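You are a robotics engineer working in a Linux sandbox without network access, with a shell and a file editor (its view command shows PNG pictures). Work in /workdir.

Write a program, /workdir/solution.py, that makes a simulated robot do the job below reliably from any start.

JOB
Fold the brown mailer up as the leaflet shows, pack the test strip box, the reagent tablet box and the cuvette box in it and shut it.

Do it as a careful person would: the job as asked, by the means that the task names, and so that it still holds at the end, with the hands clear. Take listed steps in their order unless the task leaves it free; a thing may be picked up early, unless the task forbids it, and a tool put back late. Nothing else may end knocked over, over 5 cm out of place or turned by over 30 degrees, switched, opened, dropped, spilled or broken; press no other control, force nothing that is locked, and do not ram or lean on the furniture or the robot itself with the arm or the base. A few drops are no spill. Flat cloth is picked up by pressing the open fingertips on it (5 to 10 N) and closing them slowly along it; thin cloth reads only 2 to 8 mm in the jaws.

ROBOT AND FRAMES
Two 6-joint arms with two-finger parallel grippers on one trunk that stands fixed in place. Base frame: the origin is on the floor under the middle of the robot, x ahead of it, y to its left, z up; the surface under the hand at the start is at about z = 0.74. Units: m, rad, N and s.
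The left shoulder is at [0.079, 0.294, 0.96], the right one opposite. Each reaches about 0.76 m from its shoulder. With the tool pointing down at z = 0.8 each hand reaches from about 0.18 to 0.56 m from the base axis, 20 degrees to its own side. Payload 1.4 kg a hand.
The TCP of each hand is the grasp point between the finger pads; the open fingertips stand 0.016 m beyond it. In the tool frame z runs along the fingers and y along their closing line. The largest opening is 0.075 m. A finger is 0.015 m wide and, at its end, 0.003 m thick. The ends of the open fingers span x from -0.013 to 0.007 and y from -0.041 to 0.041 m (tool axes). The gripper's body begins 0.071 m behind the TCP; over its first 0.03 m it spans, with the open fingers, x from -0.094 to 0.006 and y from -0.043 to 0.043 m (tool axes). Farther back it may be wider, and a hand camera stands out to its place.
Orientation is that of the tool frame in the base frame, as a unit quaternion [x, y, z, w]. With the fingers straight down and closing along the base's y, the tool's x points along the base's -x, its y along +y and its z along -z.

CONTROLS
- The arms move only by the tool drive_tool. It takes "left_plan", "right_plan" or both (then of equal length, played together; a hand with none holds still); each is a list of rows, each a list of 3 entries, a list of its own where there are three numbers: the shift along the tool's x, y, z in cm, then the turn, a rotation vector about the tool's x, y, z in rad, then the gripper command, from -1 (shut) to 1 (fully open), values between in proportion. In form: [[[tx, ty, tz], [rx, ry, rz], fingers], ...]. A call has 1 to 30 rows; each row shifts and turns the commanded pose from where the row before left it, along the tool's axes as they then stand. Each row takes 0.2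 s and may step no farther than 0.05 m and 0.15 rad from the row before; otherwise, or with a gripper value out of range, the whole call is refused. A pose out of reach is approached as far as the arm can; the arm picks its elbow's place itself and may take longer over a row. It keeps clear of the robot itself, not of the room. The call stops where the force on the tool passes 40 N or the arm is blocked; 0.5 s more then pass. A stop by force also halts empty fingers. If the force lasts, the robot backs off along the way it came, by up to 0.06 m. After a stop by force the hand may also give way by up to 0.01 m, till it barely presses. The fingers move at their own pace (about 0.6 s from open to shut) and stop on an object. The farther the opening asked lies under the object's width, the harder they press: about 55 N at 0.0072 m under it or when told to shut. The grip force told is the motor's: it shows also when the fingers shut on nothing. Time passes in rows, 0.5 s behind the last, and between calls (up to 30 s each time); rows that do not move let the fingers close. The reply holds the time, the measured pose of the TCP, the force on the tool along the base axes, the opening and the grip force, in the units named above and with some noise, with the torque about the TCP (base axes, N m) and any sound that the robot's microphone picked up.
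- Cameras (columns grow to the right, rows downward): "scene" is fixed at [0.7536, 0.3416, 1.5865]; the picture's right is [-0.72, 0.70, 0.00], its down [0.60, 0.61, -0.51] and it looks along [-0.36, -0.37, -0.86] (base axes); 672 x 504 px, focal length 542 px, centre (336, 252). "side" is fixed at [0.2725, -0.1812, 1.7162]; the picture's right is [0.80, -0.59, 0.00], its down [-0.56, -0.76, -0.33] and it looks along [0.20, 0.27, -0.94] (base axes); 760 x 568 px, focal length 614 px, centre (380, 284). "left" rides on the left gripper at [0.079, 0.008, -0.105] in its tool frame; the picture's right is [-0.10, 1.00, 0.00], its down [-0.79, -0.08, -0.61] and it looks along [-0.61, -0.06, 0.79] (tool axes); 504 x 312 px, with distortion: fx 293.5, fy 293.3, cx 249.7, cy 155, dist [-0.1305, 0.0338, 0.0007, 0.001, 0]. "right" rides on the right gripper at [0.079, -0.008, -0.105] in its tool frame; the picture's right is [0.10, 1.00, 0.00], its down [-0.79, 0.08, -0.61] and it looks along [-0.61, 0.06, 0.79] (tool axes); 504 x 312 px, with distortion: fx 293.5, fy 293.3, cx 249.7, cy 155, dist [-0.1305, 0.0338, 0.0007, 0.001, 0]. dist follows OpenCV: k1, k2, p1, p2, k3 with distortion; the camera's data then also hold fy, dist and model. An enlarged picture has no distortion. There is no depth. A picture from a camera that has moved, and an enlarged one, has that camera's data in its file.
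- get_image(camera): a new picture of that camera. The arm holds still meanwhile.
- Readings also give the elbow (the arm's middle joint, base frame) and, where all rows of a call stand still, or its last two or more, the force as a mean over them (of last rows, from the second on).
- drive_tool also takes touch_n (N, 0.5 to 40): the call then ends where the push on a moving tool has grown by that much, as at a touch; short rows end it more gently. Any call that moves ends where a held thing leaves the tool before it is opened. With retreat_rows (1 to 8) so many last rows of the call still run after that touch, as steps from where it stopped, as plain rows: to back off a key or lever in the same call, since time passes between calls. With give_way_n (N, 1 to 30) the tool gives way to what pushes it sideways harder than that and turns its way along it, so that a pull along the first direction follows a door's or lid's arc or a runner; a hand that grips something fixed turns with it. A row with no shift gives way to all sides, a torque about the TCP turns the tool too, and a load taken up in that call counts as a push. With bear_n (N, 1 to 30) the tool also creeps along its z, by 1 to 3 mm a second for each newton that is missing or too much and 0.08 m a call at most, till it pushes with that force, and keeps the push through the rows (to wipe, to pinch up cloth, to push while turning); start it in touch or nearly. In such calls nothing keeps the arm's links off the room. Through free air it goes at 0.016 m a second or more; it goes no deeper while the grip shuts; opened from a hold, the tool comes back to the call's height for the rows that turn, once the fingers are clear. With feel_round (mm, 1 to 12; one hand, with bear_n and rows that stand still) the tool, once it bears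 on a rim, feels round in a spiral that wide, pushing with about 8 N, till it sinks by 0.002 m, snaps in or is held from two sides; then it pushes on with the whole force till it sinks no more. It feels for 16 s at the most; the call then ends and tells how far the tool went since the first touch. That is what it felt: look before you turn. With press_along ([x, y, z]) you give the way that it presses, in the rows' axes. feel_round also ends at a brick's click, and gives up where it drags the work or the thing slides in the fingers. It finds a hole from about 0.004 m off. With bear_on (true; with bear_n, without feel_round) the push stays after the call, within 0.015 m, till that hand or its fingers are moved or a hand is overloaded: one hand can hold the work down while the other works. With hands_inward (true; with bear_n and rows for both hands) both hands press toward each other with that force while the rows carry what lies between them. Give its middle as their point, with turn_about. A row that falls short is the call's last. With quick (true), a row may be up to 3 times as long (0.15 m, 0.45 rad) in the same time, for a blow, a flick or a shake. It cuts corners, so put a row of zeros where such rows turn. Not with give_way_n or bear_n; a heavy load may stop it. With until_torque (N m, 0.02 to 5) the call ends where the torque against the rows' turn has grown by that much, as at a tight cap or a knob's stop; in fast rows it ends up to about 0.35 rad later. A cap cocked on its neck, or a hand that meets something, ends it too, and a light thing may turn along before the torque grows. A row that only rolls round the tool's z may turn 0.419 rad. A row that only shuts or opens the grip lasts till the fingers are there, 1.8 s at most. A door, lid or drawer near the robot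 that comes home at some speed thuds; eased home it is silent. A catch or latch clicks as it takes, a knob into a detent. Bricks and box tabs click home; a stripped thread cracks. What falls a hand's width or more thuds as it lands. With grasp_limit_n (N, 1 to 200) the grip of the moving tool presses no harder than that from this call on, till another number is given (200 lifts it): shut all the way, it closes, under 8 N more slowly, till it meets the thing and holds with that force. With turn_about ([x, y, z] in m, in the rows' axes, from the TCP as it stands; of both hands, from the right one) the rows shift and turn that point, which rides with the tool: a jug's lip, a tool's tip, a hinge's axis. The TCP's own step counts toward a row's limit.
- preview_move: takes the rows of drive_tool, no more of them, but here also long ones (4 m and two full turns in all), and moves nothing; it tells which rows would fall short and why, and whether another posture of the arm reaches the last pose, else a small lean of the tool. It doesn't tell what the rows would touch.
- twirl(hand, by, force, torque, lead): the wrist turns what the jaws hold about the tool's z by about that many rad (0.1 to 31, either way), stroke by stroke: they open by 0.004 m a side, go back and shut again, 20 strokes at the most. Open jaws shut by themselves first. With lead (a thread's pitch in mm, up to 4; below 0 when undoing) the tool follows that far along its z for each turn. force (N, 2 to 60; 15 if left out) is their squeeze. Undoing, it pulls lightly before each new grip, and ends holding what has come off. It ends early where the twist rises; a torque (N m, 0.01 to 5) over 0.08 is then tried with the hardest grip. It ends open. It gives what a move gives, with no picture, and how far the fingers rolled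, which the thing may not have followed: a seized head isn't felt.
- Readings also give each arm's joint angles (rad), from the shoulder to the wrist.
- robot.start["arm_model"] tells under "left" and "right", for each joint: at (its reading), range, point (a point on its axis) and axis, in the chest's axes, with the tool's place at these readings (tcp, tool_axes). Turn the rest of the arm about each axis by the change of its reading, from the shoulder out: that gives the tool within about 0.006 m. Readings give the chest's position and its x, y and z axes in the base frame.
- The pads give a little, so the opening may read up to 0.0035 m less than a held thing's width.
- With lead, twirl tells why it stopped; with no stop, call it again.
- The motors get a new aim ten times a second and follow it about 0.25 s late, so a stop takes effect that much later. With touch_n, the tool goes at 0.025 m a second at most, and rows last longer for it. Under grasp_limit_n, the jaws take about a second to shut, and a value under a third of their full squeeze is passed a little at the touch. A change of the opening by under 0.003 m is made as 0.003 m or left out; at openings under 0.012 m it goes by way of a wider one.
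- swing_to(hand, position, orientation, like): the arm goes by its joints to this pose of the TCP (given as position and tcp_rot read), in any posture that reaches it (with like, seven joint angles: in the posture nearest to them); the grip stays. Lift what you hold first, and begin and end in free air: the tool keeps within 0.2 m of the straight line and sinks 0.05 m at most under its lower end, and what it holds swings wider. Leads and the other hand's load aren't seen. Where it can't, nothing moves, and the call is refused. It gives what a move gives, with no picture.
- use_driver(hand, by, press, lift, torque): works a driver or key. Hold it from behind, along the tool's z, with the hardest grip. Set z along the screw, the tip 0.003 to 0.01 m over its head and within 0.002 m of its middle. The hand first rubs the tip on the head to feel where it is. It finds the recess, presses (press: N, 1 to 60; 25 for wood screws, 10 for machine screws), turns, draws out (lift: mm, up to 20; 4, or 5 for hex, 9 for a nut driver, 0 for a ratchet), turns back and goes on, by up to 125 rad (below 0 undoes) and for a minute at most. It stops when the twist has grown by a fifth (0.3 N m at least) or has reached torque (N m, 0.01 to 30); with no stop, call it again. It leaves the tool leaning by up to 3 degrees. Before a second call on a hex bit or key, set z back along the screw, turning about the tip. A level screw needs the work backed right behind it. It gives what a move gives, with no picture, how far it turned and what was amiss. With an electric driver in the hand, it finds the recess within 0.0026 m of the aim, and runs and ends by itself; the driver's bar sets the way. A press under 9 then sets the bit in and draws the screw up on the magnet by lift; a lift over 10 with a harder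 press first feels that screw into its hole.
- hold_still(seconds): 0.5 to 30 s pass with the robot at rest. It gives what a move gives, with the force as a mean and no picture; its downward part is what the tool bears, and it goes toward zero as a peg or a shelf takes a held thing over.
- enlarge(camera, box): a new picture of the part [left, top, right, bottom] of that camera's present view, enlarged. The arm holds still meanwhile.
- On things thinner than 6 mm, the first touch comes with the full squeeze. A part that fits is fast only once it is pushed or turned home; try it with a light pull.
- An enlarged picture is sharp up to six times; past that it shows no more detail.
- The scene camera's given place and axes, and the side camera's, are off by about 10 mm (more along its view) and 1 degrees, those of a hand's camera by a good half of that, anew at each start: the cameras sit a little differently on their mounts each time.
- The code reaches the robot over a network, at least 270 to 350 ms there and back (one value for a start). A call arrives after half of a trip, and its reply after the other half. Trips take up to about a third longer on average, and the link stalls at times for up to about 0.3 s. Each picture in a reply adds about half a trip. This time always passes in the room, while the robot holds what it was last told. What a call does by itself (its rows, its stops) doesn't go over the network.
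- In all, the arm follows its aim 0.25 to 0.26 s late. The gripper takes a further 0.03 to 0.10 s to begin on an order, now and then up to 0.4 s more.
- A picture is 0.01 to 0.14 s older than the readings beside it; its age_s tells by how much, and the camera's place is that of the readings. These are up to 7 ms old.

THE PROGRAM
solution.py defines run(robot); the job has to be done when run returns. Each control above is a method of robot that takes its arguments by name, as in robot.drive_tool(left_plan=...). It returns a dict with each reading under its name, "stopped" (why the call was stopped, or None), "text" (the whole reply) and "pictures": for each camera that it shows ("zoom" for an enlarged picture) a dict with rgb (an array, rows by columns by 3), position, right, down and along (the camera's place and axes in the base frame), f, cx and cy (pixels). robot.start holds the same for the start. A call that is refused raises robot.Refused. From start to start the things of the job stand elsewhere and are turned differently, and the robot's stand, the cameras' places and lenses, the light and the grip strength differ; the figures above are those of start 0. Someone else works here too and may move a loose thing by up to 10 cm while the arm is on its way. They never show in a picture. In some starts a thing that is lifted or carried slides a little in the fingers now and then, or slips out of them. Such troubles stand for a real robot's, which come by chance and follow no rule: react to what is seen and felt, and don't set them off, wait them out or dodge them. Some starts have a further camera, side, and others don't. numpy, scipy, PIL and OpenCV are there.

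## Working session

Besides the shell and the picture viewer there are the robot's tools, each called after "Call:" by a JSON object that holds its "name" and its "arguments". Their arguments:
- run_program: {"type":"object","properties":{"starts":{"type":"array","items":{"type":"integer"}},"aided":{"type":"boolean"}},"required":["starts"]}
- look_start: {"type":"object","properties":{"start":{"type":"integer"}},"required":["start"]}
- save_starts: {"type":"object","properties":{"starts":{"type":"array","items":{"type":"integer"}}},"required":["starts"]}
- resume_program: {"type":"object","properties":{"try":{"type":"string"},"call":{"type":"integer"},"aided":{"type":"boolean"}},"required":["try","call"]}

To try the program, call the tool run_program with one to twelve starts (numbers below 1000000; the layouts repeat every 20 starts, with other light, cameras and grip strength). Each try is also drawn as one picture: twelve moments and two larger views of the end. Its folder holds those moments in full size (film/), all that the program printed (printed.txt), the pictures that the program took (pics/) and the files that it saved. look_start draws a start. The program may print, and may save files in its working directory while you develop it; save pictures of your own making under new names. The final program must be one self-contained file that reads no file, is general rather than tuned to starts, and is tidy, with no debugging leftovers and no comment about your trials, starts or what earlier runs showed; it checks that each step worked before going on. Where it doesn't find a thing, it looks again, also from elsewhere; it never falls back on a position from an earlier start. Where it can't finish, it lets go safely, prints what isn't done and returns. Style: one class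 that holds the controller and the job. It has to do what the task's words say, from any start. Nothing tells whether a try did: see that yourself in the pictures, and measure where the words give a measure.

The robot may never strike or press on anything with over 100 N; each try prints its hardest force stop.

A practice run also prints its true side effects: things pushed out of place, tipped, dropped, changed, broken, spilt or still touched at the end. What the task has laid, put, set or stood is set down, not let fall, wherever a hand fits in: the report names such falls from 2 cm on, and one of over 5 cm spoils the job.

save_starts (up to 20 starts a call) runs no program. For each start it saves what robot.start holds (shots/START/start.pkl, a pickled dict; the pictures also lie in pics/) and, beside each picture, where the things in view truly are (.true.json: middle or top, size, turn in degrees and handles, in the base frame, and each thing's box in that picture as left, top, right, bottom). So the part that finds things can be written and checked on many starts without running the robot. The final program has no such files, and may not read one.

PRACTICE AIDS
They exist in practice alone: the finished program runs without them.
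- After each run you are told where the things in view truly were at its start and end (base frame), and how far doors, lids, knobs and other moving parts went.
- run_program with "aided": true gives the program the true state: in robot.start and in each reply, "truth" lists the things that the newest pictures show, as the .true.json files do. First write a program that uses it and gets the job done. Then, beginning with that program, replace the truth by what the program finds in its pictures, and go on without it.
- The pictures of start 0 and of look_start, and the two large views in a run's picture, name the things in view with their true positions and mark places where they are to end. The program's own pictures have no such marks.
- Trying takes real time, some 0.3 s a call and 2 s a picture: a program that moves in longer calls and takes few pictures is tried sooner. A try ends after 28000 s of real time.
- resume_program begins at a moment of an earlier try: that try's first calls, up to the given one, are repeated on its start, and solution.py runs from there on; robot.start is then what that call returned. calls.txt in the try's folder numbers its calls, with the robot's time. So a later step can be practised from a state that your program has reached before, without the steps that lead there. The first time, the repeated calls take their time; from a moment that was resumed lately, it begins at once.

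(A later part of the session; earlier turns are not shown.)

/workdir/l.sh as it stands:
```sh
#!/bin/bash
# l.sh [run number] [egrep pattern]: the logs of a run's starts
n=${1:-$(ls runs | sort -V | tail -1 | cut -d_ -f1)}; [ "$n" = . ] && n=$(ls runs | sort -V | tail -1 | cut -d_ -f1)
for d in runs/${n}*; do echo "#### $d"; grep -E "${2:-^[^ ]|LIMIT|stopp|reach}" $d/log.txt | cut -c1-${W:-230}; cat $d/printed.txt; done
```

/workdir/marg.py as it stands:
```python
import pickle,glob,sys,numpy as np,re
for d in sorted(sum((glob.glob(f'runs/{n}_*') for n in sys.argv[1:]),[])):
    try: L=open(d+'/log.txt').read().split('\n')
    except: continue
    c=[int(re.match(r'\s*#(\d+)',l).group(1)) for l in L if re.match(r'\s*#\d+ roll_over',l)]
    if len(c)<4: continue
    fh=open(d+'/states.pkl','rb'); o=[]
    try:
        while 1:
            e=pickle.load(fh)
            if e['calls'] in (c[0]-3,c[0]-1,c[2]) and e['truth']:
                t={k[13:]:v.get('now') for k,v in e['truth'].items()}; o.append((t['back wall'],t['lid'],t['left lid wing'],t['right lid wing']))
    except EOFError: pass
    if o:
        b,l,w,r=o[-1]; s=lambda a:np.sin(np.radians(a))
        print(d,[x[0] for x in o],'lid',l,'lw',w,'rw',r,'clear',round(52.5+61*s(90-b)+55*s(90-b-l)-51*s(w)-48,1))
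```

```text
truly, parts that move: brown mailer right front ear turns from 90 (shut) to 0 (open) degrees: -0 at the start, -27.9 to 151.4 on the way, 89.5 at the end; brown mailer front wall turns from 90 (shut) to 0 (open) degrees: 0 at the start, 0 to 147 on the way, 89.2 at the end; brown mailer right outer wall turns from 90 (shut) to 0 (open) degrees: -0 at the start, -0.1 to 90.4 on the way, 89.6 at the end; brown mailer right wall top turns from 90 (shut) to 0 (open) degrees: 0 at the start, 0 to 98 on the way, 80.6 at the end; brown mailer left front ear turns from 90 (shut) to 0 (open) degrees: -0 at the start, -27.9 to 151.1 on the way, 89.5 at the end; brown mailer right inner wall turns from 90 (shut) to 0 (open) degrees: 0 at the start, 0 to 109.1 on the way, 98.7 at the end; brown mailer left wall top turns from 90 (shut) to 0 (open) degrees: 0 at the start, 0 to 97.9 on the way, 81.1 at the end; brown mailer left inner wall turns from 90 (shut) to 0 (open) degrees: 0 at the start, 0 to 109.3 on the way, 98.1 at the end

start 155: the program ran to its end; ended at 1215 s after 639 calls; force stops 0; side effects: none; picture: runs/107_start155/film.png
truly, at the start (base frame, m): brown mailer middle [0.272, 0.086, 0.741], turned -124.0 degrees; test strip box middle [0.288, 0.38, 0.748], turned -94.0 degrees; brown mailer inside top [0.275, 0.084, 0.743], turned -124.0 degrees; reagent tablet box middle [0.487, 0.203, 0.749], turned -46.0 degrees; cuvette box middle [0.376, -0.17, 0.748], turned 18.0 degrees; brown mailer right back ear middle [0.275, -0.059, 0.741], turned to 0.0 degrees (shut 90.0, open 0.0); brown mailer right outer wall middle [0.2, -0.021, 0.741], turned to -0.0 degrees (shut 90.0, open 0.0); brown mailer back wall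 middle [0.342, 0.039, 0.741], turned to -0.0 degrees (shut 90.0, open 0.0); brown mailer right wall top middle [0.182, -0.05, 0.741], turned to 0.0 degrees (shut 90.0, open 0.0); brown mailer right lid wing middle [0.351, -0.098, 0.741], turned to 0.0 degrees (shut 90.0, open 0.0); brown mailer right inner wall middle [0.163, -0.077, 0.741], turned to 0.0 degrees (shut 90.0, open 0.0); brown mailer lid middle [0.411, -0.006, 0.741], turned to -0.0 degrees (shut 90.0, open 0.0); brown mailer right front ear middle [0.137, 0.033, 0.741], turned to -0.0 degrees (shut 90.0, open 0.0); brown mailer front wall middle [0.202, 0.133, 0.741], turned to 0.0 degrees (shut 90.0, open 0.0); brown mailer left front ear middle [0.268, 0.231, 0.741], turned to -0.0 degrees (shut 90.0, open 0.0); brown mailer left wall top middle [0.362, 0.222, 0.741], turned to 0.0 degrees (shut 90.0, open 0.0)
truly, at the end (base frame, m): brown mailer middle [0.388, -0.006, 0.741], turned -85.0 degrees; test strip box middle [0.389, 0.052, 0.751], turned -85.0 degrees; reagent tablet box middle [0.395, -0.005, 0.752], turned -86.0 degrees; cuvette box middle [0.392, -0.06, 0.751], turned 94.0 degrees; brown mailer left wall top middle [0.38, 0.089, 0.803], turned to 81.0 degrees (shut 90.0, open 0.0); brown mailer right wall top middle [0.397, -0.101, 0.803], turned to 81.1 degrees (shut 90.0, open 0.0); brown mailer right front ear middle [0.366, -0.103, 0.771], turned to 89.5 degrees (shut 90.0, open 0.0); brown mailer left front ear middle [0.35, 0.086, 0.771], turned to 89.5 degrees (shut 90.0, open 0.0); brown mailer left outer wall middle [0.38, 0.092, 0.772], turned to 89.6 degrees (shut 90.0, open 0.0); brown mailer right outer wall middle [0.397, -0.104, 0.772], turned to 89.6 degrees (shut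 90.0, open 0.0); brown mailer left lid wing middle [0.382, 0.081, 0.778], turned to 90.1 degrees (shut 90.0, open 0.0); brown mailer right lid wing middle [0.397, -0.091, 0.778], turned to 93.1 degrees (shut 90.0, open 0.0); brown mailer right inner wall middle [0.396, -0.097, 0.774], turned to 98.1 degrees (shut 90.0, open 0.0); brown mailer left inner wall middle [0.38, 0.085, 0.774], turned to 98.2 degrees (shut 90.0, open 0.0); brown mailer left back ear middle [0.41, 0.092, 0.77], turned to 89.5 degrees (shut 90.0, open 0.0); brown mailer right back ear middle [0.426, -0.098, 0.77], turned to 89.5 degrees (shut 90.0, open 0.0)
truly, parts that move: brown mailer right back ear turns from 90 (shut) to 0 (open) degrees: 0 at the start, -28.3 to 147.4 on the way, 89.5 at the end; brown mailer right outer wall turns from 90 (shut) to 0 (open) degrees: -0 at the start, -0.1 to 90.4 on the way, 89.6 at the end; brown mailer back wall turns from 90 (shut) to 0 (open) degrees: -0 at the start, -0 to 148.4 on the way, 91.2 at the end; brown mailer right wall top turns from 90 (shut) to 0 (open) degrees: 0 at the start, 0 to 98 on the way, 81.1 at the end; brown mailer right lid wing turns from 90 (shut) to 0 (open) degrees: 0 at the start, -0.5 to 158.6 on the way, 93.1 at the end; brown mailer right inner wall turns from 90 (shut) to 0 (open) degrees: 0 at the start, 0 to 105.7 on the way, 98.1 at the end; brown mailer lid turns from 90 (shut) to 0 (open) degrees: -0 at the start, -0.7 to 91 on the way, 91 at the end; brown mailer right front ear turns from 90 (shut) to 0 (open) degrees: -0 at the start, -27.3 to 150.7 on the way, 89.5 at the end

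start 156: the program ran to its end; ended at 1248 s after 697 calls; force stops 0; side effects: none; picture: runs/107_start156/film.png
truly, at the start (base frame, m): brown mailer middle [0.356, 0.009, 0.741], turned -85.0 degrees; test strip box middle [0.516, 0.378, 0.748], turned 173.0 degrees; brown mailer inside top [0.36, 0.01, 0.743], turned -85.0 degrees; reagent tablet box middle [0.301, 0.296, 0.749], turned -110.0 degrees; cuvette box middle [0.278, -0.244, 0.748], turned -64.0 degrees; brown mailer left inner wall middle [0.338, 0.204, 0.741], turned to 0.0 degrees (shut 90.0, open 0.0); brown mailer left wall top middle [0.341, 0.171, 0.741], turned to 0.0 degrees (shut 90.0, open 0.0); brown mailer right front ear middle [0.284, -0.117, 0.741], turned to -0.0 degrees (shut 90.0, open 0.0); brown mailer front wall middle [0.272, 0.002, 0.741], turned to 0.0 degrees (shut 90.0, open 0.0); brown mailer left outer wall middle [0.344, 0.138, 0.741], turned to -0.0 degrees (shut 90.0, open 0.0); brown mailer right outer wall middle [0.367, -0.119, 0.741], turned to -0.0 degrees (shut 90.0, open 0.0); brown mailer right wall top middle [0.371, -0.153, 0.741], turned to 0.0 degrees (shut 90.0, open 0.0); brown mailer left back ear middle [0.428, 0.135, 0.741], turned to 0.0 degrees (shut 90.0, open 0.0); brown mailer left front ear middle [0.262, 0.12, 0.741], turned to -0.0 degrees (shut 90.0, open 0.0); brown mailer right inner wall middle [0.374, -0.186, 0.741], turned to 0.0 degrees (shut 90.0, open 0.0); brown mailer right back ear middle [0.449, -0.102, 0.741], turned to 0.0 degrees (shut 90.0, open 0.0)
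truly, at the end (base frame, m): brown mailer middle [0.346, -0.005, 0.741], turned -84.0 degrees; brown mailer inside top [0.35, -0.005, 0.743], turned -84.0 degrees; reagent tablet box middle [0.356, -0.003, 0.752], turned -86.0 degrees; cuvette box middle [0.357, -0.065, 0.751], turned -87.0 degrees; brown mailer right wall top middle [0.356, -0.1, 0.803], turned to 83.2 degrees (shut 90.0, open 0.0); brown mailer left wall top middle [0.337, 0.09, 0.803], turned to 80.7 degrees (shut 90.0, open 0.0); brown mailer left lid wing middle [0.335, 0.082, 0.789], turned to 88.8 degrees (shut 90.0, open 0.0); brown mailer right front ear middle [0.325, -0.103, 0.771], turned to 89.5 degrees (shut 90.0, open 0.0); brown mailer right outer wall middle [0.356, -0.103, 0.772], turned to 89.6 degrees (shut 90.0, open 0.0); brown mailer right lid wing middle [0.351, -0.088, 0.79], turned to 101.0 degrees (shut 90.0, open 0.0); brown mailer left outer wall middle [0.337, 0.093, 0.772], turned to 89.6 degrees (shut 90.0, open 0.0); brown mailer left front ear middle [0.307, 0.087, 0.771], turned to 89.5 degrees (shut 90.0, open 0.0); brown mailer left inner wall middle [0.337, 0.086, 0.774], turned to 98.6 degrees (shut 90.0, open 0.0); brown mailer left back ear middle [0.367, 0.093, 0.77], turned to 89.5 degrees (shut 90.0, open 0.0); brown mailer lid middle [0.347, -0.005, 0.811], turned to 79.1 degrees (shut 90.0, open 0.0); brown mailer tuck flap middle [0.296, -0.01, 0.793], turned to 98.8 degrees (shut 90.0, open 0.0)
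truly, parts that move: brown mailer left inner wall turns from 90 (shut) to 0 (open) degrees: 0 at the start, 0 to 110.6 on the way, 98.6 at the end; brown mailer left wall top turns from 90 (shut) to 0 (open) degrees: 0 at the start, 0 to 97.6 on the way, 80.7 at the end; brown mailer right front ear turns from 90 (shut) to 0 (open) degrees: -0 at the start, -28.4 to 154.6 on the way, 89.5 at the end; brown mailer front wall turns from 90 (shut) to 0 (open) degrees: 0 at the start, 0 to 147.2 on the way, 89.5 at the end; brown mailer left outer wall turns from 90 (shut) to 0 (open) degrees: -0 at the start, -0.1 to 90.4 on the way, 89.6 at the end; brown mailer right outer wall turns from 90 (shut) to 0 (open) degrees: -0 at the start, -0.1 to 90.4 on the way, 89.6 at the end; brown mailer right wall top turns from 90 (shut) to 0 (open) degrees: 0 at the start, 0 to 97.9 on the way, 83.2 at the end; brown mailer left back ear turns from 90 (shut) to 0 (open) degrees: 0 at the start, -11.8 to 144.1 on the way, 89.5 at the end

start 157: the program ran to its end; ended at 1118 s after 581 calls; force stops 0; side effects: none; picture: runs/107_start157/film.png
truly, at the start (base frame, m): brown mailer middle [0.303, -0.005, 0.741], turned -70.0 degrees; test strip box middle [0.501, 0.252, 0.748], turned -65.0 degrees; brown mailer inside top [0.307, -0.004, 0.743], turned -70.0 degrees; reagent tablet box middle [0.558, 0.377, 0.749], turned -92.0 degrees; cuvette box middle [0.498, -0.223, 0.748], turned 17.0 degrees; brown mailer right outer wall middle [0.348, -0.126, 0.741], turned to -0.0 degrees (shut 90.0, open 0.0); brown mailer left back ear middle [0.34, 0.135, 0.741], turned to 0.0 degrees (shut 90.0, open 0.0); brown mailer right front ear middle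 [0.267, -0.145, 0.741], turned to -0.0 degrees (shut 90.0, open 0.0); brown mailer right wall top middle [0.36, -0.158, 0.741], turned to 0.0 degrees (shut 90.0, open 0.0); brown mailer left lid wing middle [0.422, 0.156, 0.741], turned to 0.0 degrees (shut 90.0, open 0.0); brown mailer right inner wall middle [0.371, -0.189, 0.741], turned to 0.0 degrees (shut 90.0, open 0.0); brown mailer right back ear middle [0.422, -0.087, 0.741], turned to 0.0 degrees (shut 90.0, open 0.0); brown mailer left wall top middle [0.246, 0.148, 0.741], turned to 0.0 degrees (shut 90.0, open 0.0); brown mailer left inner wall middle [0.235, 0.179, 0.741], turned to 0.0 degrees (shut 90.0, open 0.0); brown mailer front wall middle [0.224, -0.034, 0.741], turned to 0.0 degrees (shut 90.0, open 0.0); brown mailer left outer wall middle [0.258, 0.116, 0.741], turned to -0.0 degrees (shut 90.0, open 0.0)
truly, at the end (base frame, m): brown mailer middle [0.392, 0.006, 0.741], turned -83.0 degrees; test strip box middle [0.388, 0.064, 0.751], turned -83.0 degrees; brown mailer inside top [0.396, 0.006, 0.743], turned -83.0 degrees; cuvette box middle [0.399, -0.048, 0.751], turned 96.0 degrees; brown mailer left wall top middle [0.381, 0.101, 0.803], turned to 80.6 degrees (shut 90.0, open 0.0); brown mailer right wall top middle [0.403, -0.089, 0.803], turned to 81.1 degrees (shut 90.0, open 0.0); brown mailer left front ear middle [0.351, 0.097, 0.771], turned to 89.5 degrees (shut 90.0, open 0.0); brown mailer right front ear middle [0.372, -0.092, 0.771], turned to 89.5 degrees (shut 90.0, open 0.0); brown mailer left outer wall middle [0.381, 0.104, 0.772], turned to 89.6 degrees (shut 90.0, open 0.0); brown mailer left lid wing middle [0.383, 0.092, 0.778], turned to 91.0 degrees (shut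 90.0, open 0.0); brown mailer left inner wall middle [0.381, 0.097, 0.774], turned to 98.7 degrees (shut 90.0, open 0.0); brown mailer right outer wall middle [0.403, -0.092, 0.772], turned to 89.6 degrees (shut 90.0, open 0.0); brown mailer right lid wing middle [0.403, -0.08, 0.778], turned to 91.5 degrees (shut 90.0, open 0.0); brown mailer right inner wall middle [0.402, -0.085, 0.774], turned to 98.2 degrees (shut 90.0, open 0.0); brown mailer left back ear middle [0.41, 0.104, 0.77], turned to 89.5 degrees (shut 90.0, open 0.0); brown mailer lid middle [0.392, 0.006, 0.8], turned to 91.3 degrees (shut 90.0, open 0.0)
truly, parts that move: brown mailer right outer wall turns from 90 (shut) to 0 (open) degrees: -0 at the start, -0.1 to 90.4 on the way, 89.6 at the end; brown mailer left back ear turns from 90 (shut) to 0 (open) degrees: 0 at the start, -11.2 to 147 on the way, 89.5 at the end; brown mailer right front ear turns from 90 (shut) to 0 (open) degrees: -0 at the start, -27.3 to 152.4 on the way, 89.5 at the end; brown mailer right wall top turns from 90 (shut) to 0 (open) degrees: 0 at the start, 0 to 98 on the way, 81.1 at the end; brown mailer left lid wing turns from 90 (shut) to 0 (open) degrees: 0 at the start, -1.7 to 155.6 on the way, 91 at the end; brown mailer right inner wall turns from 90 (shut) to 0 (open) degrees: 0 at the start, 0 to 107.3 on the way, 98.2 at the end; brown mailer right back ear turns from 90 (shut) to 0 (open) degrees: 0 at the start, -26.7 to 146.8 on the way, 89.5 at the end; brown mailer left wall top turns from 90 (shut) to 0 (open) degrees: 0 at the start, 0 to 98 on the way, 80.6 at the end

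start 158: the program ran to its end; ended at 1112 s after 629 calls; force stops 0; side effects: none; picture: runs/107_start158/film.png
truly, at the start (base frame, m): brown mailer middle [0.349, 0.052, 0.741], turned -103.0 degrees; test strip box middle [0.512, 0.268, 0.748], turned -148.0 degrees; brown mailer inside top [0.353, 0.052, 0.743], turned -103.0 degrees; reagent tablet box middle [0.366, 0.361, 0.749], turned -2.0 degrees; cuvette box middle [0.485, -0.301, 0.748], turned -29.0 degrees; brown mailer right wall top middle [0.313, -0.107, 0.741], turned to 0.0 degrees (shut 90.0, open 0.0); brown mailer right outer wall middle [0.321, -0.074, 0.741], turned to -0.0 degrees (shut 90.0, open 0.0); brown mailer right inner wall middle [0.306, -0.139, 0.741], turned to 0.0 degrees (shut 90.0, open 0.0); brown mailer left outer wall middle [0.377, 0.178, 0.741], turned to -0.0 degrees (shut 90.0, open 0.0); brown mailer left wall top middle [0.384, 0.211, 0.741], turned to 0.0 degrees (shut 90.0, open 0.0); brown mailer left front ear middle [0.293, 0.186, 0.741], turned to -0.0 degrees (shut 90.0, open 0.0); brown mailer left inner wall middle [0.391, 0.244, 0.741], turned to 0.0 degrees (shut 90.0, open 0.0); brown mailer right back ear middle [0.404, -0.082, 0.741], turned to 0.0 degrees (shut 90.0, open 0.0); brown mailer right front ear middle [0.242, -0.045, 0.741], turned to -0.0 degrees (shut 90.0, open 0.0); brown mailer left back ear middle [0.456, 0.15, 0.741], turned to 0.0 degrees (shut 90.0, open 0.0); brown mailer front wall middle [0.266, 0.071, 0.741], turned to 0.0 degrees (shut 90.0, open 0.0)
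truly, at the end (base frame, m): brown mailer middle [0.365, 0.009, 0.741], turned -88.0 degrees; test strip box middle [0.365, 0.065, 0.751], turned -88.0 degrees; brown mailer inside top [0.369, 0.009, 0.743], turned -88.0 degrees; reagent tablet box middle [0.369, 0.011, 0.752], turned -90.0 degrees; cuvette box middle [0.368, -0.046, 0.751], turned -88.0 degrees; brown mailer left wall top middle [0.361, 0.104, 0.803], turned to 80.8 degrees (shut 90.0, open 0.0); brown mailer right wall top middle [0.369, -0.086, 0.803], turned to 80.5 degrees (shut 90.0, open 0.0); brown mailer left front ear middle [0.331, 0.103, 0.771], turned to 89.5 degrees (shut 90.0, open 0.0); brown mailer left outer wall middle [0.361, 0.108, 0.772], turned to 89.6 degrees (shut 90.0, open 0.0); brown mailer left lid wing middle [0.363, 0.096, 0.778], turned to 90.0 degrees (shut 90.0, open 0.0); brown mailer left inner wall middle [0.362, 0.1, 0.774], turned to 98.4 degrees (shut 90.0, open 0.0); brown mailer right front ear middle [0.338, -0.087, 0.771], turned to 89.5 degrees (shut 90.0, open 0.0); brown mailer right outer wall middle [0.369, -0.089, 0.772], turned to 89.6 degrees (shut 90.0, open 0.0); brown mailer right lid wing middle [0.369, -0.076, 0.778], turned to 94.3 degrees (shut 90.0, open 0.0); brown mailer right inner wall middle [0.368, -0.082, 0.774], turned to 98.7 degrees (shut 90.0, open 0.0); brown mailer left back ear middle [0.391, 0.105, 0.77], turned to 89.5 degrees (shut 90.0, open 0.0)
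truly, parts that move: brown mailer right wall top turns from 90 (shut) to 0 (open) degrees: 0 at the start, 0 to 98 on the way, 80.5 at the end; brown mailer right outer wall turns from 90 (shut) to 0 (open) degrees: -0 at the start, -0.1 to 90.4 on the way, 89.6 at the end; brown mailer right inner wall turns from 90 (shut) to 0 (open) degrees: 0 at the start, 0 to 109.9 on the way, 98.7 at the end; brown mailer left outer wall turns from 90 (shut) to 0 (open) degrees: -0 at the start, -0.1 to 90.4 on the way, 89.6 at the end; brown mailer left wall top turns from 90 (shut) to 0 (open) degrees: 0 at the start, 0 to 97.8 on the way, 80.8 at the end; brown mailer left front ear turns from 90 (shut) to 0 (open) degrees: -0 at the start, -27.9 to 150.9 on the way, 89.5 at the end; brown mailer left inner wall turns from 90 (shut) to 0 (open) degrees: 0 at the start, 0 to 109.4 on the way, 98.4 at the end; brown mailer right back ear turns from 90 (shut) to 0 (open) degrees: 0 at the start, -27.8 to 149 on the way, 89.5 at the end

start 159: the program ran to its end; ended at 1141 s after 599 calls; force stops 1, the hardest at 40 N; side effects: test strip box was let fall 4 cm into its place; reagent tablet box was let fall 4 cm into its place; picture: runs/107_start159/film.png
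truly, at the start (base frame, m): brown mailer middle [0.284, -0.007, 0.741], turned -101.0 degrees; test strip box middle [0.465, 0.225, 0.748], turned 109.0 degrees; brown mailer inside top [0.288, -0.008, 0.743], turned -101.0 degrees; reagent tablet box middle [0.216, 0.263, 0.749], turned -5.0 degrees; cuvette box middle [0.356, -0.413, 0.748], turned -119.0 degrees; brown mailer left outer wall middle [0.31, 0.119, 0.741], turned to -0.0 degrees (shut 90.0, open 0.0); brown mailer left wall top middle [0.316, 0.152, 0.741], turned to 0.0 degrees (shut 90.0, open 0.0); brown mailer left inner wall middle [0.323, 0.185, 0.741], turned to 0.0 degrees (shut 90.0, open 0.0); brown mailer right back ear middle [0.343, -0.14, 0.741], turned to 0.0 degrees (shut 90.0, open 0.0); brown mailer right outer wall middle [0.259, -0.134, 0.741], turned to -0.0 degrees (shut 90.0, open 0.0); brown mailer left front ear middle [0.226, 0.125, 0.741], turned to -0.0 degrees (shut 90.0, open 0.0); brown mailer left back ear middle [0.389, 0.093, 0.741], turned to 0.0 degrees (shut 90.0, open 0.0); brown mailer right wall top middle [0.252, -0.167, 0.741], turned to 0.0 degrees (shut 90.0, open 0.0); brown mailer right inner wall middle [0.246, -0.2, 0.741], turned to 0.0 degrees (shut 90.0, open 0.0); brown mailer right lid wing middle [0.427, -0.148, 0.741], turned to 0.0 degrees (shut 90.0, open 0.0); brown mailer back wall middle [0.367, -0.024, 0.741], turned to -0.0 degrees (shut 90.0, open 0.0)
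truly, at the end (base frame, m): brown mailer middle [0.393, -0.066, 0.741], turned -89.0 degrees; test strip box middle [0.39, 0.061, 0.748], turned 97.0 degrees; reagent tablet box middle [0.396, -0.064, 0.752], turned -89.0 degrees; cuvette box middle [0.398, -0.124, 0.751], turned -91.0 degrees; brown mailer right wall top middle [0.395, -0.161, 0.803], turned to 80.5 degrees (shut 90.0, open 0.0); brown mailer right front ear middle [0.364, -0.162, 0.771], turned to 89.5 degrees (shut 90.0, open 0.0); brown mailer right lid wing middle [0.396, -0.152, 0.778], turned to 91.3 degrees (shut 90.0, open 0.0); brown mailer right inner wall middle [0.395, -0.157, 0.774], turned to 98.7 degrees (shut 90.0, open 0.0); brown mailer right outer wall middle [0.395, -0.164, 0.772], turned to 89.6 degrees (shut 90.0, open 0.0); brown mailer lid middle [0.393, -0.066, 0.8], turned to 91.3 degrees (shut 90.0, open 0.0); brown mailer right back ear middle [0.425, -0.16, 0.77], turned to 89.5 degrees (shut 90.0, open 0.0); brown mailer front wall middle [0.338, -0.067, 0.772], turned to 89.2 degrees (shut 90.0, open 0.0); brown mailer tuck flap middle [0.341, -0.067, 0.771], turned to 88.2 degrees (shut 90.0, open 0.0); brown mailer left wall top middle [0.39, 0.029, 0.803], turned to 81.6 degrees (shut 90.0, open 0.0); brown mailer left front ear middle [0.359, 0.028, 0.771], turned to 89.5 degrees (shut 90.0, open 0.0); brown mailer left outer wall middle [0.39, 0.033, 0.772], turned to 89.6 degrees (shut 90.0, open 0.0)
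truly, parts that move: brown mailer left outer wall turns from 90 (shut) to 0 (open) degrees: -0 at the start, -0.1 to 90.4 on the way, 89.6 at the end; brown mailer left wall top turns from 90 (shut) to 0 (open) degrees: 0 at the start, 0 to 97.8 on the way, 81.6 at the end; brown mailer left inner wall turns from 90 (shut) to 0 (open) degrees: 0 at the start, 0 to 109.4 on the way, 97.6 at the end; brown mailer right back ear turns from 90 (shut) to 0 (open) degrees: 0 at the start, -28.3 to 146.5 on the way, 89.5 at the end; brown mailer right outer wall turns from 90 (shut) to 0 (open) degrees: -0 at the start, -0.1 to 90.4 on the way, 89.6 at the end; brown mailer left front ear turns from 90 (shut) to 0 (open) degrees: -0 at the start, -25.4 to 154.3 on the way, 89.5 at the end; brown mailer left back ear turns from 90 (shut) to 0 (open) degrees: 0 at the start, -12.2 to 144.3 on the way, 89.5 at the end; brown mailer right wall top turns from 90 (shut) to 0 (open) degrees: 0 at the start, 0 to 98 on the way, 80.5 at the end

start 140: the program ran to its end; ended at 1154 s after 622 calls; force stops 0; side effects: none; picture: runs/107_start140/film.png
truly, at the start (base frame, m): brown mailer middle [0.381, 0.035, 0.741], turned -109.0 degrees; test strip box middle [0.588, 0.28, 0.748], turned 170.0 degrees; brown mailer inside top [0.385, 0.033, 0.743], turned -109.0 degrees; reagent tablet box middle [0.62, 0.202, 0.749], turned 89.0 degrees; cuvette box middle [0.45, -0.307, 0.748], turned -36.0 degrees; brown mailer right wall top middle [0.329, -0.12, 0.741], turned to 0.0 degrees (shut 90.0, open 0.0); brown mailer right outer wall middle [0.34, -0.088, 0.741], turned to -0.0 degrees (shut 90.0, open 0.0); brown mailer right inner wall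 middle [0.318, -0.151, 0.741], turned to 0.0 degrees (shut 90.0, open 0.0); brown mailer right front ear middle [0.264, -0.051, 0.741], turned to -0.0 degrees (shut 90.0, open 0.0); brown mailer right back ear middle [0.422, -0.104, 0.741], turned to 0.0 degrees (shut 90.0, open 0.0); brown mailer front wall middle [0.301, 0.061, 0.741], turned to 0.0 degrees (shut 90.0, open 0.0); brown mailer back wall middle [0.461, 0.008, 0.741], turned to -0.0 degrees (shut 90.0, open 0.0); brown mailer right lid wing middle [0.505, -0.122, 0.741], turned to 0.0 degrees (shut 90.0, open 0.0); brown mailer lid middle [0.54, -0.018, 0.741], turned to -0.0 degrees (shut 90.0, open 0.0); brown mailer left front ear middle [0.34, 0.174, 0.741], turned to -0.0 degrees (shut 90.0, open 0.0); brown mailer left outer wall middle [0.422, 0.157, 0.741], turned to -0.0 degrees (shut 90.0, open 0.0)
truly, at the end (base frame, m): brown mailer middle [0.373, -0.001, 0.741], turned -88.0 degrees; test strip box middle [0.374, 0.056, 0.751], turned 91.0 degrees; brown mailer inside top [0.377, -0.001, 0.743], turned -88.0 degrees; reagent tablet box middle [0.375, 0.0, 0.752], turned 91.0 degrees; cuvette box middle [0.373, -0.058, 0.751], turned -89.0 degrees; brown mailer left wall top middle [0.37, 0.094, 0.803], turned to 80.5 degrees (shut 90.0, open 0.0); brown mailer right wall top middle [0.375, -0.097, 0.803], turned to 80.5 degrees (shut 90.0, open 0.0); brown mailer left front ear middle [0.339, 0.093, 0.771], turned to 89.5 degrees (shut 90.0, open 0.0); brown mailer right front ear middle [0.344, -0.097, 0.771], turned to 89.5 degrees (shut 90.0, open 0.0); brown mailer left lid wing middle [0.371, 0.085, 0.779], turned to 91.0 degrees (shut 90.0, open 0.0); brown mailer left outer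 wall middle [0.37, 0.097, 0.772], turned to 89.6 degrees (shut 90.0, open 0.0); brown mailer right lid wing middle [0.375, -0.089, 0.779], turned to 89.0 degrees (shut 90.0, open 0.0); brown mailer left inner wall middle [0.37, 0.09, 0.774], turned to 98.8 degrees (shut 90.0, open 0.0); brown mailer right outer wall middle [0.375, -0.1, 0.772], turned to 89.6 degrees (shut 90.0, open 0.0); brown mailer right inner wall middle [0.375, -0.093, 0.774], turned to 98.8 degrees (shut 90.0, open 0.0); brown mailer left back ear middle [0.4, 0.094, 0.77], turned to 89.5 degrees (shut 90.0, open 0.0)
truly, parts that move: brown mailer right wall top turns from 90 (shut) to 0 (open) degrees: 0 at the start, 0 to 97.9 on the way, 80.5 at the end; brown mailer right outer wall turns from 90 (shut) to 0 (open) degrees: -0 at the start, -0.1 to 90.4 on the way, 89.6 at the end; brown mailer right inner wall turns from 90 (shut) to 0 (open) degrees: 0 at the start, 0 to 104.1 on the way, 98.8 at the end; brown mailer right front ear turns from 90 (shut) to 0 (open) degrees: -0 at the start, -27.9 to 151.7 on the way, 89.5 at the end; brown mailer right back ear turns from 90 (shut) to 0 (open) degrees: 0 at the start, -27 to 144.3 on the way, 89.5 at the end; brown mailer front wall turns from 90 (shut) to 0 (open) degrees: 0 at the start, 0 to 146.9 on the way, 89.1 at the end; brown mailer back wall turns from 90 (shut) to 0 (open) degrees: -0 at the start, -0 to 147.6 on the way, 91.2 at the end; brown mailer right lid wing turns from 90 (shut) to 0 (open) degrees: 0 at the start, 0 to 151.6 on the way, 89 at the end

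start 141: the program ran to its end; ended at 1154 s after 606 calls; force stops 0; side effects: none; picture: runs/107_start141/film.png
truly, at the start (base frame, m): brown mailer middle [0.279, 0.124, 0.741], turned -82.0 degrees; test strip box middle [0.519, 0.338, 0.748], turned 40.0 degrees; brown mailer inside top [0.283, 0.125, 0.743], turned -82.0 degrees; reagent tablet box middle [0.411, 0.412, 0.749], turned 118.0 degrees; cuvette box middle [0.346, -0.202, 0.748], turned -82.0 degrees; brown mailer right outer wall middle [0.297, -0.004, 0.741], turned to -0.0 degrees (shut 90.0, open 0.0); brown mailer right front ear middle [0.214, -0.005, 0.741], turned to -0.0 degrees (shut 90.0, open 0.0); brown mailer right wall top middle [0.302, -0.037, 0.741], turned to 0.0 degrees (shut 90.0, open 0.0); brown mailer right inner wall middle [0.307, -0.07, 0.741], turned to 0.0 degrees (shut 90.0, open 0.0); brown mailer right back ear middle [0.378, 0.018, 0.741], turned to 0.0 degrees (shut 90.0, open 0.0); brown mailer front wall middle [0.195, 0.112, 0.741], turned to -0.0 degrees (shut 90.0, open 0.0); brown mailer left wall top middle [0.255, 0.285, 0.741], turned to 0.0 degrees (shut 90.0, open 0.0); brown mailer left outer wall middle [0.26, 0.252, 0.741], turned to -0.0 degrees (shut 90.0, open 0.0); brown mailer left inner wall middle [0.251, 0.318, 0.741], turned to 0.0 degrees (shut 90.0, open 0.0); brown mailer back wall middle [0.363, 0.136, 0.741], turned to -0.0 degrees (shut 90.0, open 0.0); brown mailer left back ear middle [0.344, 0.253, 0.741], turned to 0.0 degrees (shut 90.0, open 0.0)
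truly, at the end (base frame, m): brown mailer middle [0.371, 0.013, 0.741], turned -85.0 degrees; test strip box middle [0.374, 0.072, 0.751], turned 96.0 degrees; cuvette box middle [0.376, -0.041, 0.751], turned -86.0 degrees; brown mailer left wall top middle [0.362, 0.108, 0.803], turned to 80.9 degrees (shut 90.0, open 0.0); brown mailer right wall top middle [0.38, -0.081, 0.803], turned to 80.8 degrees (shut 90.0, open 0.0); brown mailer left front ear middle [0.332, 0.105, 0.771], turned to 89.5 degrees (shut 90.0, open 0.0); brown mailer left outer wall middle [0.362, 0.111, 0.772], turned to 89.6 degrees (shut 90.0, open 0.0); brown mailer left lid wing middle [0.364, 0.1, 0.778], turned to 90.6 degrees (shut 90.0, open 0.0); brown mailer left inner wall middle [0.363, 0.104, 0.774], turned to 98.4 degrees (shut 90.0, open 0.0); brown mailer left back ear middle [0.392, 0.111, 0.77], turned to 89.5 degrees (shut 90.0, open 0.0); brown mailer right front ear middle [0.35, -0.084, 0.771], turned to 89.5 degrees (shut 90.0, open 0.0); brown mailer right outer wall middle [0.381, -0.085, 0.772], turned to 89.6 degrees (shut 90.0, open 0.0); brown mailer right lid wing middle [0.38, -0.072, 0.778], turned to 94.1 degrees (shut 90.0, open 0.0); brown mailer right inner wall middle [0.38, -0.078, 0.774], turned to 98.4 degrees (shut 90.0, open 0.0); brown mailer lid middle [0.372, 0.013, 0.8], turned to 91.3 degrees (shut 90.0, open 0.0); brown mailer front wall middle [0.317, 0.008, 0.772], turned to 89.2 degrees (shut 90.0, open 0.0)
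truly, parts that move: brown mailer right outer wall turns from 90 (shut) to 0 (open) degrees: -0 at the start, -0.1 to 90.4 on the way, 89.6 at the end; brown mailer right front ear turns from 90 (shut) to 0 (open) degrees: -0 at the start, -26.5 to 150.6 on the way, 89.5 at the end; brown mailer right wall top turns from 90 (shut) to 0 (open) degrees: 0 at the start, 0 to 98.1 on the way, 80.8 at the end; brown mailer right inner wall turns from 90 (shut) to 0 (open) degrees: 0 at the start, 0 to 106.3 on the way, 98.4 at the end; brown mailer right back ear turns from 90 (shut) to 0 (open) degrees: 0 at the start, -26.8 to 145.2 on the way, 89.5 at the end; brown mailer front wall turns from 90 (shut) to 0 (open) degrees: -0 at the start, -0 to 146 on the way, 89.2 at the end; brown mailer left wall top turns from 90 (shut) to 0 (open) degrees: 0 at the start, 0 to 98 on the way, 80.9 at the end; brown mailer left outer wall turns from 90 (shut) to 0 (open) degrees: -0 at the start, -0.1 to 90.4 on the way, 89.6 at the end

start 142: the program ran to its end; ended at 1074 s after 607 calls; force stops 0; side effects: none; picture: runs/107_start142/film.png
truly, at the start (base frame, m): brown mailer middle [0.39, 0.005, 0.741], turned -73.0 degrees; test strip box middle [0.538, 0.283, 0.748], turned 91.0 degrees; brown mailer inside top [0.394, 0.006, 0.743], turned -73.0 degrees; reagent tablet box middle [0.669, 0.327, 0.749], turned -153.0 degrees; cuvette box middle [0.361, -0.331, 0.748], turned -63.0 degrees; brown mailer right front ear middle [0.346, -0.133, 0.741], turned to -0.0 degrees (shut 90.0, open 0.0); brown mailer front wall middle [0.31, -0.02, 0.741], turned to -0.0 degrees (shut 90.0, open 0.0); brown mailer right outer wall middle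 [0.429, -0.119, 0.741], turned to -0.0 degrees (shut 90.0, open 0.0); brown mailer right wall top middle [0.439, -0.151, 0.741], turned to 0.0 degrees (shut 90.0, open 0.0); brown mailer right inner wall middle [0.448, -0.183, 0.741], turned to 0.0 degrees (shut 90.0, open 0.0); brown mailer right back ear middle [0.505, -0.084, 0.741], turned to 0.0 degrees (shut 90.0, open 0.0); brown mailer left front ear middle [0.276, 0.093, 0.741], turned to -0.0 degrees (shut 90.0, open 0.0); brown mailer back wall middle [0.471, 0.03, 0.741], turned to -0.0 degrees (shut 90.0, open 0.0); brown mailer left outer wall middle [0.352, 0.128, 0.741], turned to -0.0 degrees (shut 90.0, open 0.0); brown mailer left wall top middle [0.342, 0.16, 0.741], turned to 0.0 degrees (shut 90.0, open 0.0); brown mailer right lid wing middle [0.583, -0.05, 0.741], turned to 0.0 degrees (shut 90.0, open 0.0)
truly, at the end (base frame, m): brown mailer middle [0.357, 0.003, 0.741], turned -87.0 degrees; test strip box middle [0.36, 0.059, 0.751], turned 93.0 degrees; brown mailer inside top [0.361, 0.003, 0.743], turned -87.0 degrees; reagent tablet box middle [0.362, 0.004, 0.752], turned -86.0 degrees; cuvette box middle [0.361, -0.053, 0.751], turned -87.0 degrees; brown mailer right wall top middle [0.362, -0.092, 0.803], turned to 81.1 degrees (shut 90.0, open 0.0); brown mailer left wall top middle [0.352, 0.098, 0.803], turned to 80.9 degrees (shut 90.0, open 0.0); brown mailer right front ear middle [0.332, -0.094, 0.771], turned to 89.5 degrees (shut 90.0, open 0.0); brown mailer left front ear middle [0.322, 0.096, 0.771], turned to 89.5 degrees (shut 90.0, open 0.0); brown mailer right outer wall middle [0.363, -0.095, 0.772], turned to 89.6 degrees (shut 90.0, open 0.0); brown mailer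 left outer wall middle [0.352, 0.101, 0.772], turned to 89.6 degrees (shut 90.0, open 0.0); brown mailer left lid wing middle [0.354, 0.09, 0.778], turned to 89.0 degrees (shut 90.0, open 0.0); brown mailer right lid wing middle [0.363, -0.083, 0.778], turned to 91.8 degrees (shut 90.0, open 0.0); brown mailer right inner wall middle [0.362, -0.088, 0.774], turned to 98.2 degrees (shut 90.0, open 0.0); brown mailer left inner wall middle [0.353, 0.094, 0.774], turned to 98.3 degrees (shut 90.0, open 0.0); brown mailer left back ear middle [0.382, 0.1, 0.77], turned to 89.5 degrees (shut 90.0, open 0.0)
truly, parts that move: brown mailer right front ear turns from 90 (shut) to 0 (open) degrees: -0 at the start, -27.1 to 150.5 on the way, 89.5 at the end; brown mailer front wall turns from 90 (shut) to 0 (open) degrees: -0 at the start, -1.2 to 146.2 on the way, 89.2 at the end; brown mailer right outer wall turns from 90 (shut) to 0 (open) degrees: -0 at the start, -0.1 to 90.4 on the way, 89.6 at the end; brown mailer right wall top turns from 90 (shut) to 0 (open) degrees: 0 at the start, 0 to 98 on the way, 81.1 at the end; brown mailer right inner wall turns from 90 (shut) to 0 (open) degrees: 0 at the start, 0 to 106.1 on the way, 98.2 at the end; brown mailer right back ear turns from 90 (shut) to 0 (open) degrees: 0 at the start, -27.8 to 148.6 on the way, 89.5 at the end; brown mailer left front ear turns from 90 (shut) to 0 (open) degrees: -0 at the start, -27.1 to 153.9 on the way, 89.5 at the end; brown mailer back wall turns from 90 (shut) to 0 (open) degrees: -0 at the start, -0 to 148.2 on the way, 91.2 at the end

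start 143: the program ran to its end; ended at 1021 s after 572 calls; force stops 0; side effects: none; picture: runs/107_start143/film.png
truly, at the start (base frame, m): brown mailer middle [0.392, 0.032, 0.741], turned -99.0 degrees; test strip box middle [0.428, 0.415, 0.748], turned 83.0 degrees; brown mailer inside top [0.396, 0.031, 0.743], turned -99.0 degrees; reagent tablet box middle [0.361, 0.322, 0.749], turned 73.0 degrees; cuvette box middle [0.469, -0.207, 0.748], turned 155.0 degrees; brown mailer right front ear middle [0.292, -0.072, 0.741], turned to -0.0 degrees (shut 90.0, open 0.0); brown mailer front wall middle [0.309, 0.045, 0.741], turned to 0.0 degrees (shut 90.0, open 0.0); brown mailer right outer wall middle [0.372, -0.096, 0.741], turned to -0.0 degrees (shut 90.0, open 0.0); brown mailer right wall top middle [0.367, -0.129, 0.741], turned to 0.0 degrees (shut 90.0, open 0.0); brown mailer left inner wall middle [0.423, 0.226, 0.741], turned to 0.0 degrees (shut 90.0, open 0.0); brown mailer right inner wall middle [0.362, -0.162, 0.741], turned to 0.0 degrees (shut 90.0, open 0.0); brown mailer left front ear middle [0.329, 0.162, 0.741], turned to -0.0 degrees (shut 90.0, open 0.0); brown mailer left wall top middle [0.418, 0.193, 0.741], turned to 0.0 degrees (shut 90.0, open 0.0); brown mailer left outer wall middle [0.412, 0.159, 0.741], turned to -0.0 degrees (shut 90.0, open 0.0); brown mailer right back ear middle [0.456, -0.098, 0.741], turned to 0.0 degrees (shut 90.0, open 0.0); brown mailer back wall middle [0.476, 0.019, 0.741], turned to -0.0 degrees (shut 90.0, open 0.0)
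truly, at the end (base frame, m): brown mailer middle [0.399, 0.013, 0.741], turned -92.0 degrees; brown mailer inside top [0.403, 0.013, 0.743], turned -92.0 degrees; reagent tablet box middle [0.405, 0.013, 0.752], turned 88.0 degrees; cuvette box middle [0.4, -0.043, 0.751], turned 89.0 degrees; brown mailer left wall top middle [0.402, 0.108, 0.803], turned to 80.3 degrees (shut 90.0, open 0.0); brown mailer right wall top middle [0.396, -0.082, 0.803], turned to 80.9 degrees (shut 90.0, open 0.0); brown mailer left front ear middle [0.371, 0.109, 0.771], turned to 89.5 degrees (shut 90.0, open 0.0); brown mailer right front ear middle [0.366, -0.081, 0.771], turned to 89.5 degrees (shut 90.0, open 0.0); brown mailer left outer wall middle [0.402, 0.111, 0.772], turned to 89.6 degrees (shut 90.0, open 0.0); brown mailer left lid wing middle [0.402, 0.099, 0.778], turned to 92.4 degrees (shut 90.0, open 0.0); brown mailer left inner wall middle [0.401, 0.104, 0.774], turned to 98.9 degrees (shut 90.0, open 0.0); brown mailer right outer wall middle [0.396, -0.086, 0.772], turned to 89.6 degrees (shut 90.0, open 0.0); brown mailer right lid wing middle [0.398, -0.073, 0.778], turned to 92.5 degrees (shut 90.0, open 0.0); brown mailer right inner wall middle [0.396, -0.078, 0.774], turned to 98.4 degrees (shut 90.0, open 0.0); brown mailer left back ear middle [0.431, 0.107, 0.77], turned to 89.5 degrees (shut 90.0, open 0.0); brown mailer lid middle [0.399, 0.013, 0.8], turned to 91.3 degrees (shut 90.0, open 0.0)
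truly, parts that move: brown mailer right front ear turns from 90 (shut) to 0 (open) degrees: -0 at the start, -27.9 to 148.2 on the way, 89.5 at the end; brown mailer front wall turns from 90 (shut) to 0 (open) degrees: 0 at the start, 0 to 147 on the way, 89.2 at the end; brown mailer right outer wall turns from 90 (shut) to 0 (open) degrees: -0 at the start, -0.1 to 90.4 on the way, 89.6 at the end; brown mailer right wall top turns from 90 (shut) to 0 (open) degrees: 0 at the start, 0 to 98 on the way, 80.9 at the end; brown mailer left inner wall turns from 90 (shut) to 0 (open) degrees: 0 at the start, 0 to 109.9 on the way, 98.9 at the end; brown mailer right inner wall turns from 90 (shut) to 0 (open) degrees: 0 at the start, 0 to 106.7 on the way, 98.4 at the end; brown mailer left front ear turns from 90 (shut) to 0 (open) degrees: -0 at the start, -27.9 to 152.6 on the way, 89.5 at the end; brown mailer left wall top turns from 90 (shut) to 0 (open) degrees: 0 at the start, 0 to 94.3 on the way, 80.3 at the end
```

```bash
cd /workdir; python3 marg.py 107; W=170 ./l.sh 107 '^X' | grep -v "^Done"; sed -n '/^== 12/,/^== 16/p' runs/107_start159/log.txt | grep -v "survey:" | cut -c1-210
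```

```text
runs/107_start140 [83.0, 87.2, 84.9] lid 3.7 lw 1.3 rw 0.0 clear 10.1
runs/107_start141 [83.3, 87.2, 85.1] lid 4.1 lw 1.5 rw -0.2 clear 9.1
runs/107_start142 [80.8, 87.8, 85.5] lid 5.9 lw 1.0 rw -0.0 clear 7.1
runs/107_start143 [84.1, 86.7, 84.1] lid 2.8 lw 1.3 rw -0.2 clear 12.6
runs/107_start152 [83.4, 87.7, 85.5] lid 3.4 lw 1.1 rw 0.1 clear 9.4
runs/107_start153 [82.3, 86.8, 84.2] lid 4.8 lw 0.9 rw -0.2 clear 10.8
runs/107_start154 [81.9, 87.3, 85.0] lid 4.4 lw 1.3 rw -0.3 clear 9.2
runs/107_start155 [84.1, 87.7, 85.3] lid 2.5 lw 1.2 rw -0.5 clear 10.5
runs/107_start156 [83.0, 87.4, 85.2] lid 2.5 lw 1.4 rw -0.1 clear 10.6
runs/107_start157 [83.1, 87.1, 85.1] lid 3.1 lw 1.6 rw 0.1 clear 10.0
runs/107_start158 [80.3, 87.9, 85.7] lid 6.3 lw 1.3 rw 0.0 clear 6.0
runs/107_start159 [83.4, 87.9, 85.9] lid 3.4 lw 1.0 rw -0.2 clear 8.6
#### runs/107_start140
#### runs/107_start141
X let_go Interrupted('the test strip box was missed')
#### runs/107_start142
X let_go Interrupted('the cuvette box was missed')
#### runs/107_start143
#### runs/107_start152
X let_go Interrupted('the reagent tablet box was missed')
#### runs/107_start153
X let_go Interrupted('a pose was out of reach')
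#### runs/107_start154
X let_go Interrupted('the cuvette box was missed')
#### runs/107_start155
#### runs/107_start156
X let_go Slipped('stopped in row 26 (right hand): the held thing left the tool; the commanded pose is now the measured one')
X FAILED shut the lid Trouble('it did not take')
#### runs/107_start157
#### runs/107_start158
X let_go Interrupted('the reagent tablet box was missed')
#### runs/107_start159
X let_go Interrupted('stopped in row 24 (left hand): the force on the tool passed its limit at 40 N (the readings are from after the stop); the commanded pose is now the 
X let_go Interrupted('a pose was out of reach')
== 12 roll the right wall: call 346 t 660 real 1591
  #347 front_wall_held:1230 |l [-54  55  33] e[ 0.4  0.8 -0.1] F[-2  1  2] g36.4 > 
  #348 front_wall_held:1231 |l [-55  56  33] e[-0.6  1.8 -0.9] F[-1  1  0] g2.2 > 
  #349 front_wall_held:1234 |l [-58  57  30] e[-2.7  3.  -3.4] F[-1  0 10] g2.2 > floor=2
S #355 [389.1   5.5  -1. ] err [-0.5  0.9  0.5] lo=90 lt=81 li=98 rbe=85(89) lfe=90 lbe=90 back=88 rfe=90 lid=3 front=90(87)
  #356 roll_over:1316 |l [-53  59  38] e[-0.3  0.6 -0.3] F[-3  0  2] g2.2 |r [  -7 -251   10] e[-1.3 -0.7 -0.9] F[-2  2  3] g0.0 > floor=7
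  #357 roll_over:1320 |r [  -7 -206    9] e[-0.7 -0.7 -0.2] F[ 3 -2 -2] g0.0 > 
  #358 roll_over:1321 |l [-56  56  30] e[-2.9  2.5 -3. ] F[1 1 8] g2.2 > ro=8 rt=5 ri=4 floor=0
  #359 roll_over:1322 |r [  -6 -119   81] e[-0.4  1.4  2.8] F[ 0 -1  0] g60.8 > rbe=89 ro=84 rt=7 ri=6
  #360 roll_over:1324 |r [ -8 -88  69] e[-2.4  3.   2.3] F[ 0 -2  4] g53.8 > ro=90 rt=30 ri=13
  #361 roll_over:1324 |r [ -9 -92  52] e[-3.4 -2.6 -2.3] F[-2 -2  6] g42.3 > ro=83 rt=92 ri=15
  #362 roll_over:1324 |r [-10 -88  25] e[-4.4 -8.6 -3.4] F[-3 -3  2] g46.2 > ro=89 rt=98 ri=49
  #363 roll_over:1324 |r [ -9 -87  18] e[-3.5 -7.9 -2.2] F[2 3 0] g46.2 > ri=53
  #364 snap_in:1329 |r [ -7 -87  22] e[-1.2 -0.9  0. ] F[ 3  4 -2] g31.9 > ri=58
  #365 snap_in:1331 |r [ -5 -89  23] e[0.5 4.1 0.2] F[1 2 0] g20.7 > rt=90 ri=74
  #366 snap_in:1331 |r [ -5 -92  24] e[1.1 1.4 0.6] F[0 0 3] g16.2 > rt=79 ri=91
  #367 snap_in:1331 |r [ -5 -93  24] e[ 1.1 -0.2  0.5] F[-3  0  5] g11.8 > rt=70 ri=105
  #368 snap_in:1338 |r [ -6 -94  23] e[0.  0.2 0.4] F[1 1 0] g8.7 > ro=90 rt=73 ri=107
  #369 snap_in:1338 |r [ -7 -94  22] e[-1.3  0.1  0. ] F[ 1  1 12] g8.7 > 
  #370 snap_in:1338 |r [ -7 -95  20] e[-1.3 -1.5  0.4] F[-1  0 22] g9.0 > rt=75 ri=105
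  #371 snap_in:1338 |r [-10 -98  16] e[-4.2 -3.6 -1. ] F[-3 -2 27] g9.0 heard: click, click > rt=80 ri=100
  #372 snap_in:1339 |r [ -6 -94  22] e[ 0.5 -0.4  3.6] F[-6 -3  9] g9.0 > 
  #373 snap_in:1340 |r [ -6 -94  14] e[-0.5 -0.  -0.1] F[1 2 1] g19.9 > ri=99
  #374 snap_in:1341 |r [-52 -94  96] e[ 1.   0.8 -2.4] F[ 3  2 -2] g23.0 > 
  #375 front_wall_held:1238 |l [-58 100  99] e[ 1.2 -0.7  1. ] F[ 4 -2 -1] g30.2 > U=-2
S #386 [386.5   3.9  -0.9] err [-0.1 -0.6  0.7] lo=90 lt=81 li=98 rbe=90 ro=90 lfe=90 lbe=90 rt=80 ri=99 back=88 rfe=90 lid=3 front=91
== 13 pack the test strip box: call 386 t 730 real 1706
B inside tsb 0.02 0.0 0.08 0.0 0.43 0.0 true [ -14.8  425.4 -179.7] 0
  #387 close_look:943 |l [340 430 116] e[-0.7 -1.2  0.2] F[-4 -2  0] g74.5 > back=89
B #388 tsb 0.97 [378.5 430.9  -0.5] err [-0.   1.3  0.1] 0.50 [773.8 349.8 -12. ] err [395.2 -79.8 -11.4]
  #389 pick_up:991 |l [371 430   6] e[ 0.5 -0.7  0.1] F[0 0 2] g65.5 > 
  #390 pick_up:993 |l [371 430   6] e[ 0.3 -0.9 -0.1] F[0 1 1] g41.2 > 
  #393 carry:1000 |l [393  54  68] e[ 9.8 -3.3 56.1] F[ 1 -1  1] g40.9 > U=10 V=-71
X let_go Interrupted('stopped in row 24 (left hand): the force on the tool passed its limit at 40 N (the readings are from after the stop); the commanded pose is now the measured one')
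  #394 let_go:771 |l [334  42 147] e[ 0.2 -0.1 -1.1] F[1 0 0] g56.0 > U=12 V=-78
  #395 let_go:771 |r [ 346 -199  167] e[-0.3 -0.3 -1.1] F[-1  1 -2] g75.0 > 
S #406 [398.3 -73.7  -1.1] err [-1.2 -0.3 -0.5] lo=90 lt=82 li=98 rbe=90 ro=90 lfe=90 lbe=90 rt=80 ri=99 back=90 rfe=90 lid=4 front=90
B inside tsb 0.57 0.0 0.0 0.0 0.82 0.0 true [ -11.3  131.1 -172.5] 0
== 14 pack the reagent tablet box: call 406 t 768 real 1744
B inside rtb 0.0 0.0 0.0 0.0 0.0 0.0 true [ 78.5 503.9  -1.5] 0
  #407 close_look:943 |l [449 429 117] e[-0.3 -1.4  1. ] F[-3 -1  0] g75.0 > U=1
B #408 rtb 0.95 [486.8 429.3  -2. ] err [0.2 0.8 0.6]
  #409 pick_up:991 |l [478 430   8] e[-1.  -0.1  1.7] F[0 0 2] g63.8 > 
  #410 pick_up:993 |l [478 429   7] e[-0.8 -0.3  1.4] F[0 0 0] g39.5 > 
  #413 carry:1000 |l [393 -73  57] e[-1.1  0.2 47.8] F[ 0  0 -1] g39.5 > 
X let_go Interrupted('a pose was out of reach')
  #414 let_go:771 |l [336 -48 120] e[ -2.8  24.8 -21.3] F[ 13   5 -27] g55.7 > 
  #415 let_go:771 |r [ 315 -175  165] e[-2.7  0.9 -0.8] F[-3  1 -2] g75.0 > 
S #426 [399.6 -73.4  -0.8] err [ 0.1  0.1 -0.2] lo=90 lt=82 li=98 rbe=90 ro=90 lfe=90 lbe=90 rt=80 ri=99 back=90 rfe=90 lid=4 front=90
B inside rtb 1.19 1.04 1.15 1.0 0.44 1.06 true [ 3.9  1.  -0.8] 0
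== 15 pack the cuvette box: call 426 t 807 real 1783
B inside cb 0.0 0.0 0.0 0.0 0.26 0.0 true [ -39.4 -343.6  -28.8] 0
  #427 close_look:943 |r [ 314 -411  116] e[-0.3  1.9  0.1] F[ 2 -2  0] g75.0 > 
B #428 cb 0.93 [ 352.7 -412.9  -27. ] err [-2.8  3.5  2.6]
  #429 pick_up:991 |r [ 345 -408    7] e[-0.   0.7  0.6] F[ 1 -1  0] g68.0 > 
  #430 pick_up:993 |r [ 345 -409    7] e[-0.5  0.6  0.6] F[-1  0  0] g43.4 > 
  #431 carry:1000 |r [ 393 -126   13] e[-1.8  0.   1.3] F[-1 -1  5] g43.1 > 
  #432 carry:1007 |r [ 390 -127  101] e[ 0.6 -0.4 -0.7] F[ 0  1 -3] g49.3 > 
S #443 [399.5 -73.3  -0.7] err [-0.1  0.2 -0.1] lo=90 lt=82 li=98 rbe=90 ro=90 lfe=90 lbe=90 rt=80 ri=99 back=90 rfe=90 lid=4 front=90
B inside cb 1.25 0.98 1.24 0.72 0.51 0.4 true [  5.8 -56.1  -1.9] 0
== 16 fold the flap: call 443 t 838 real 1838
```

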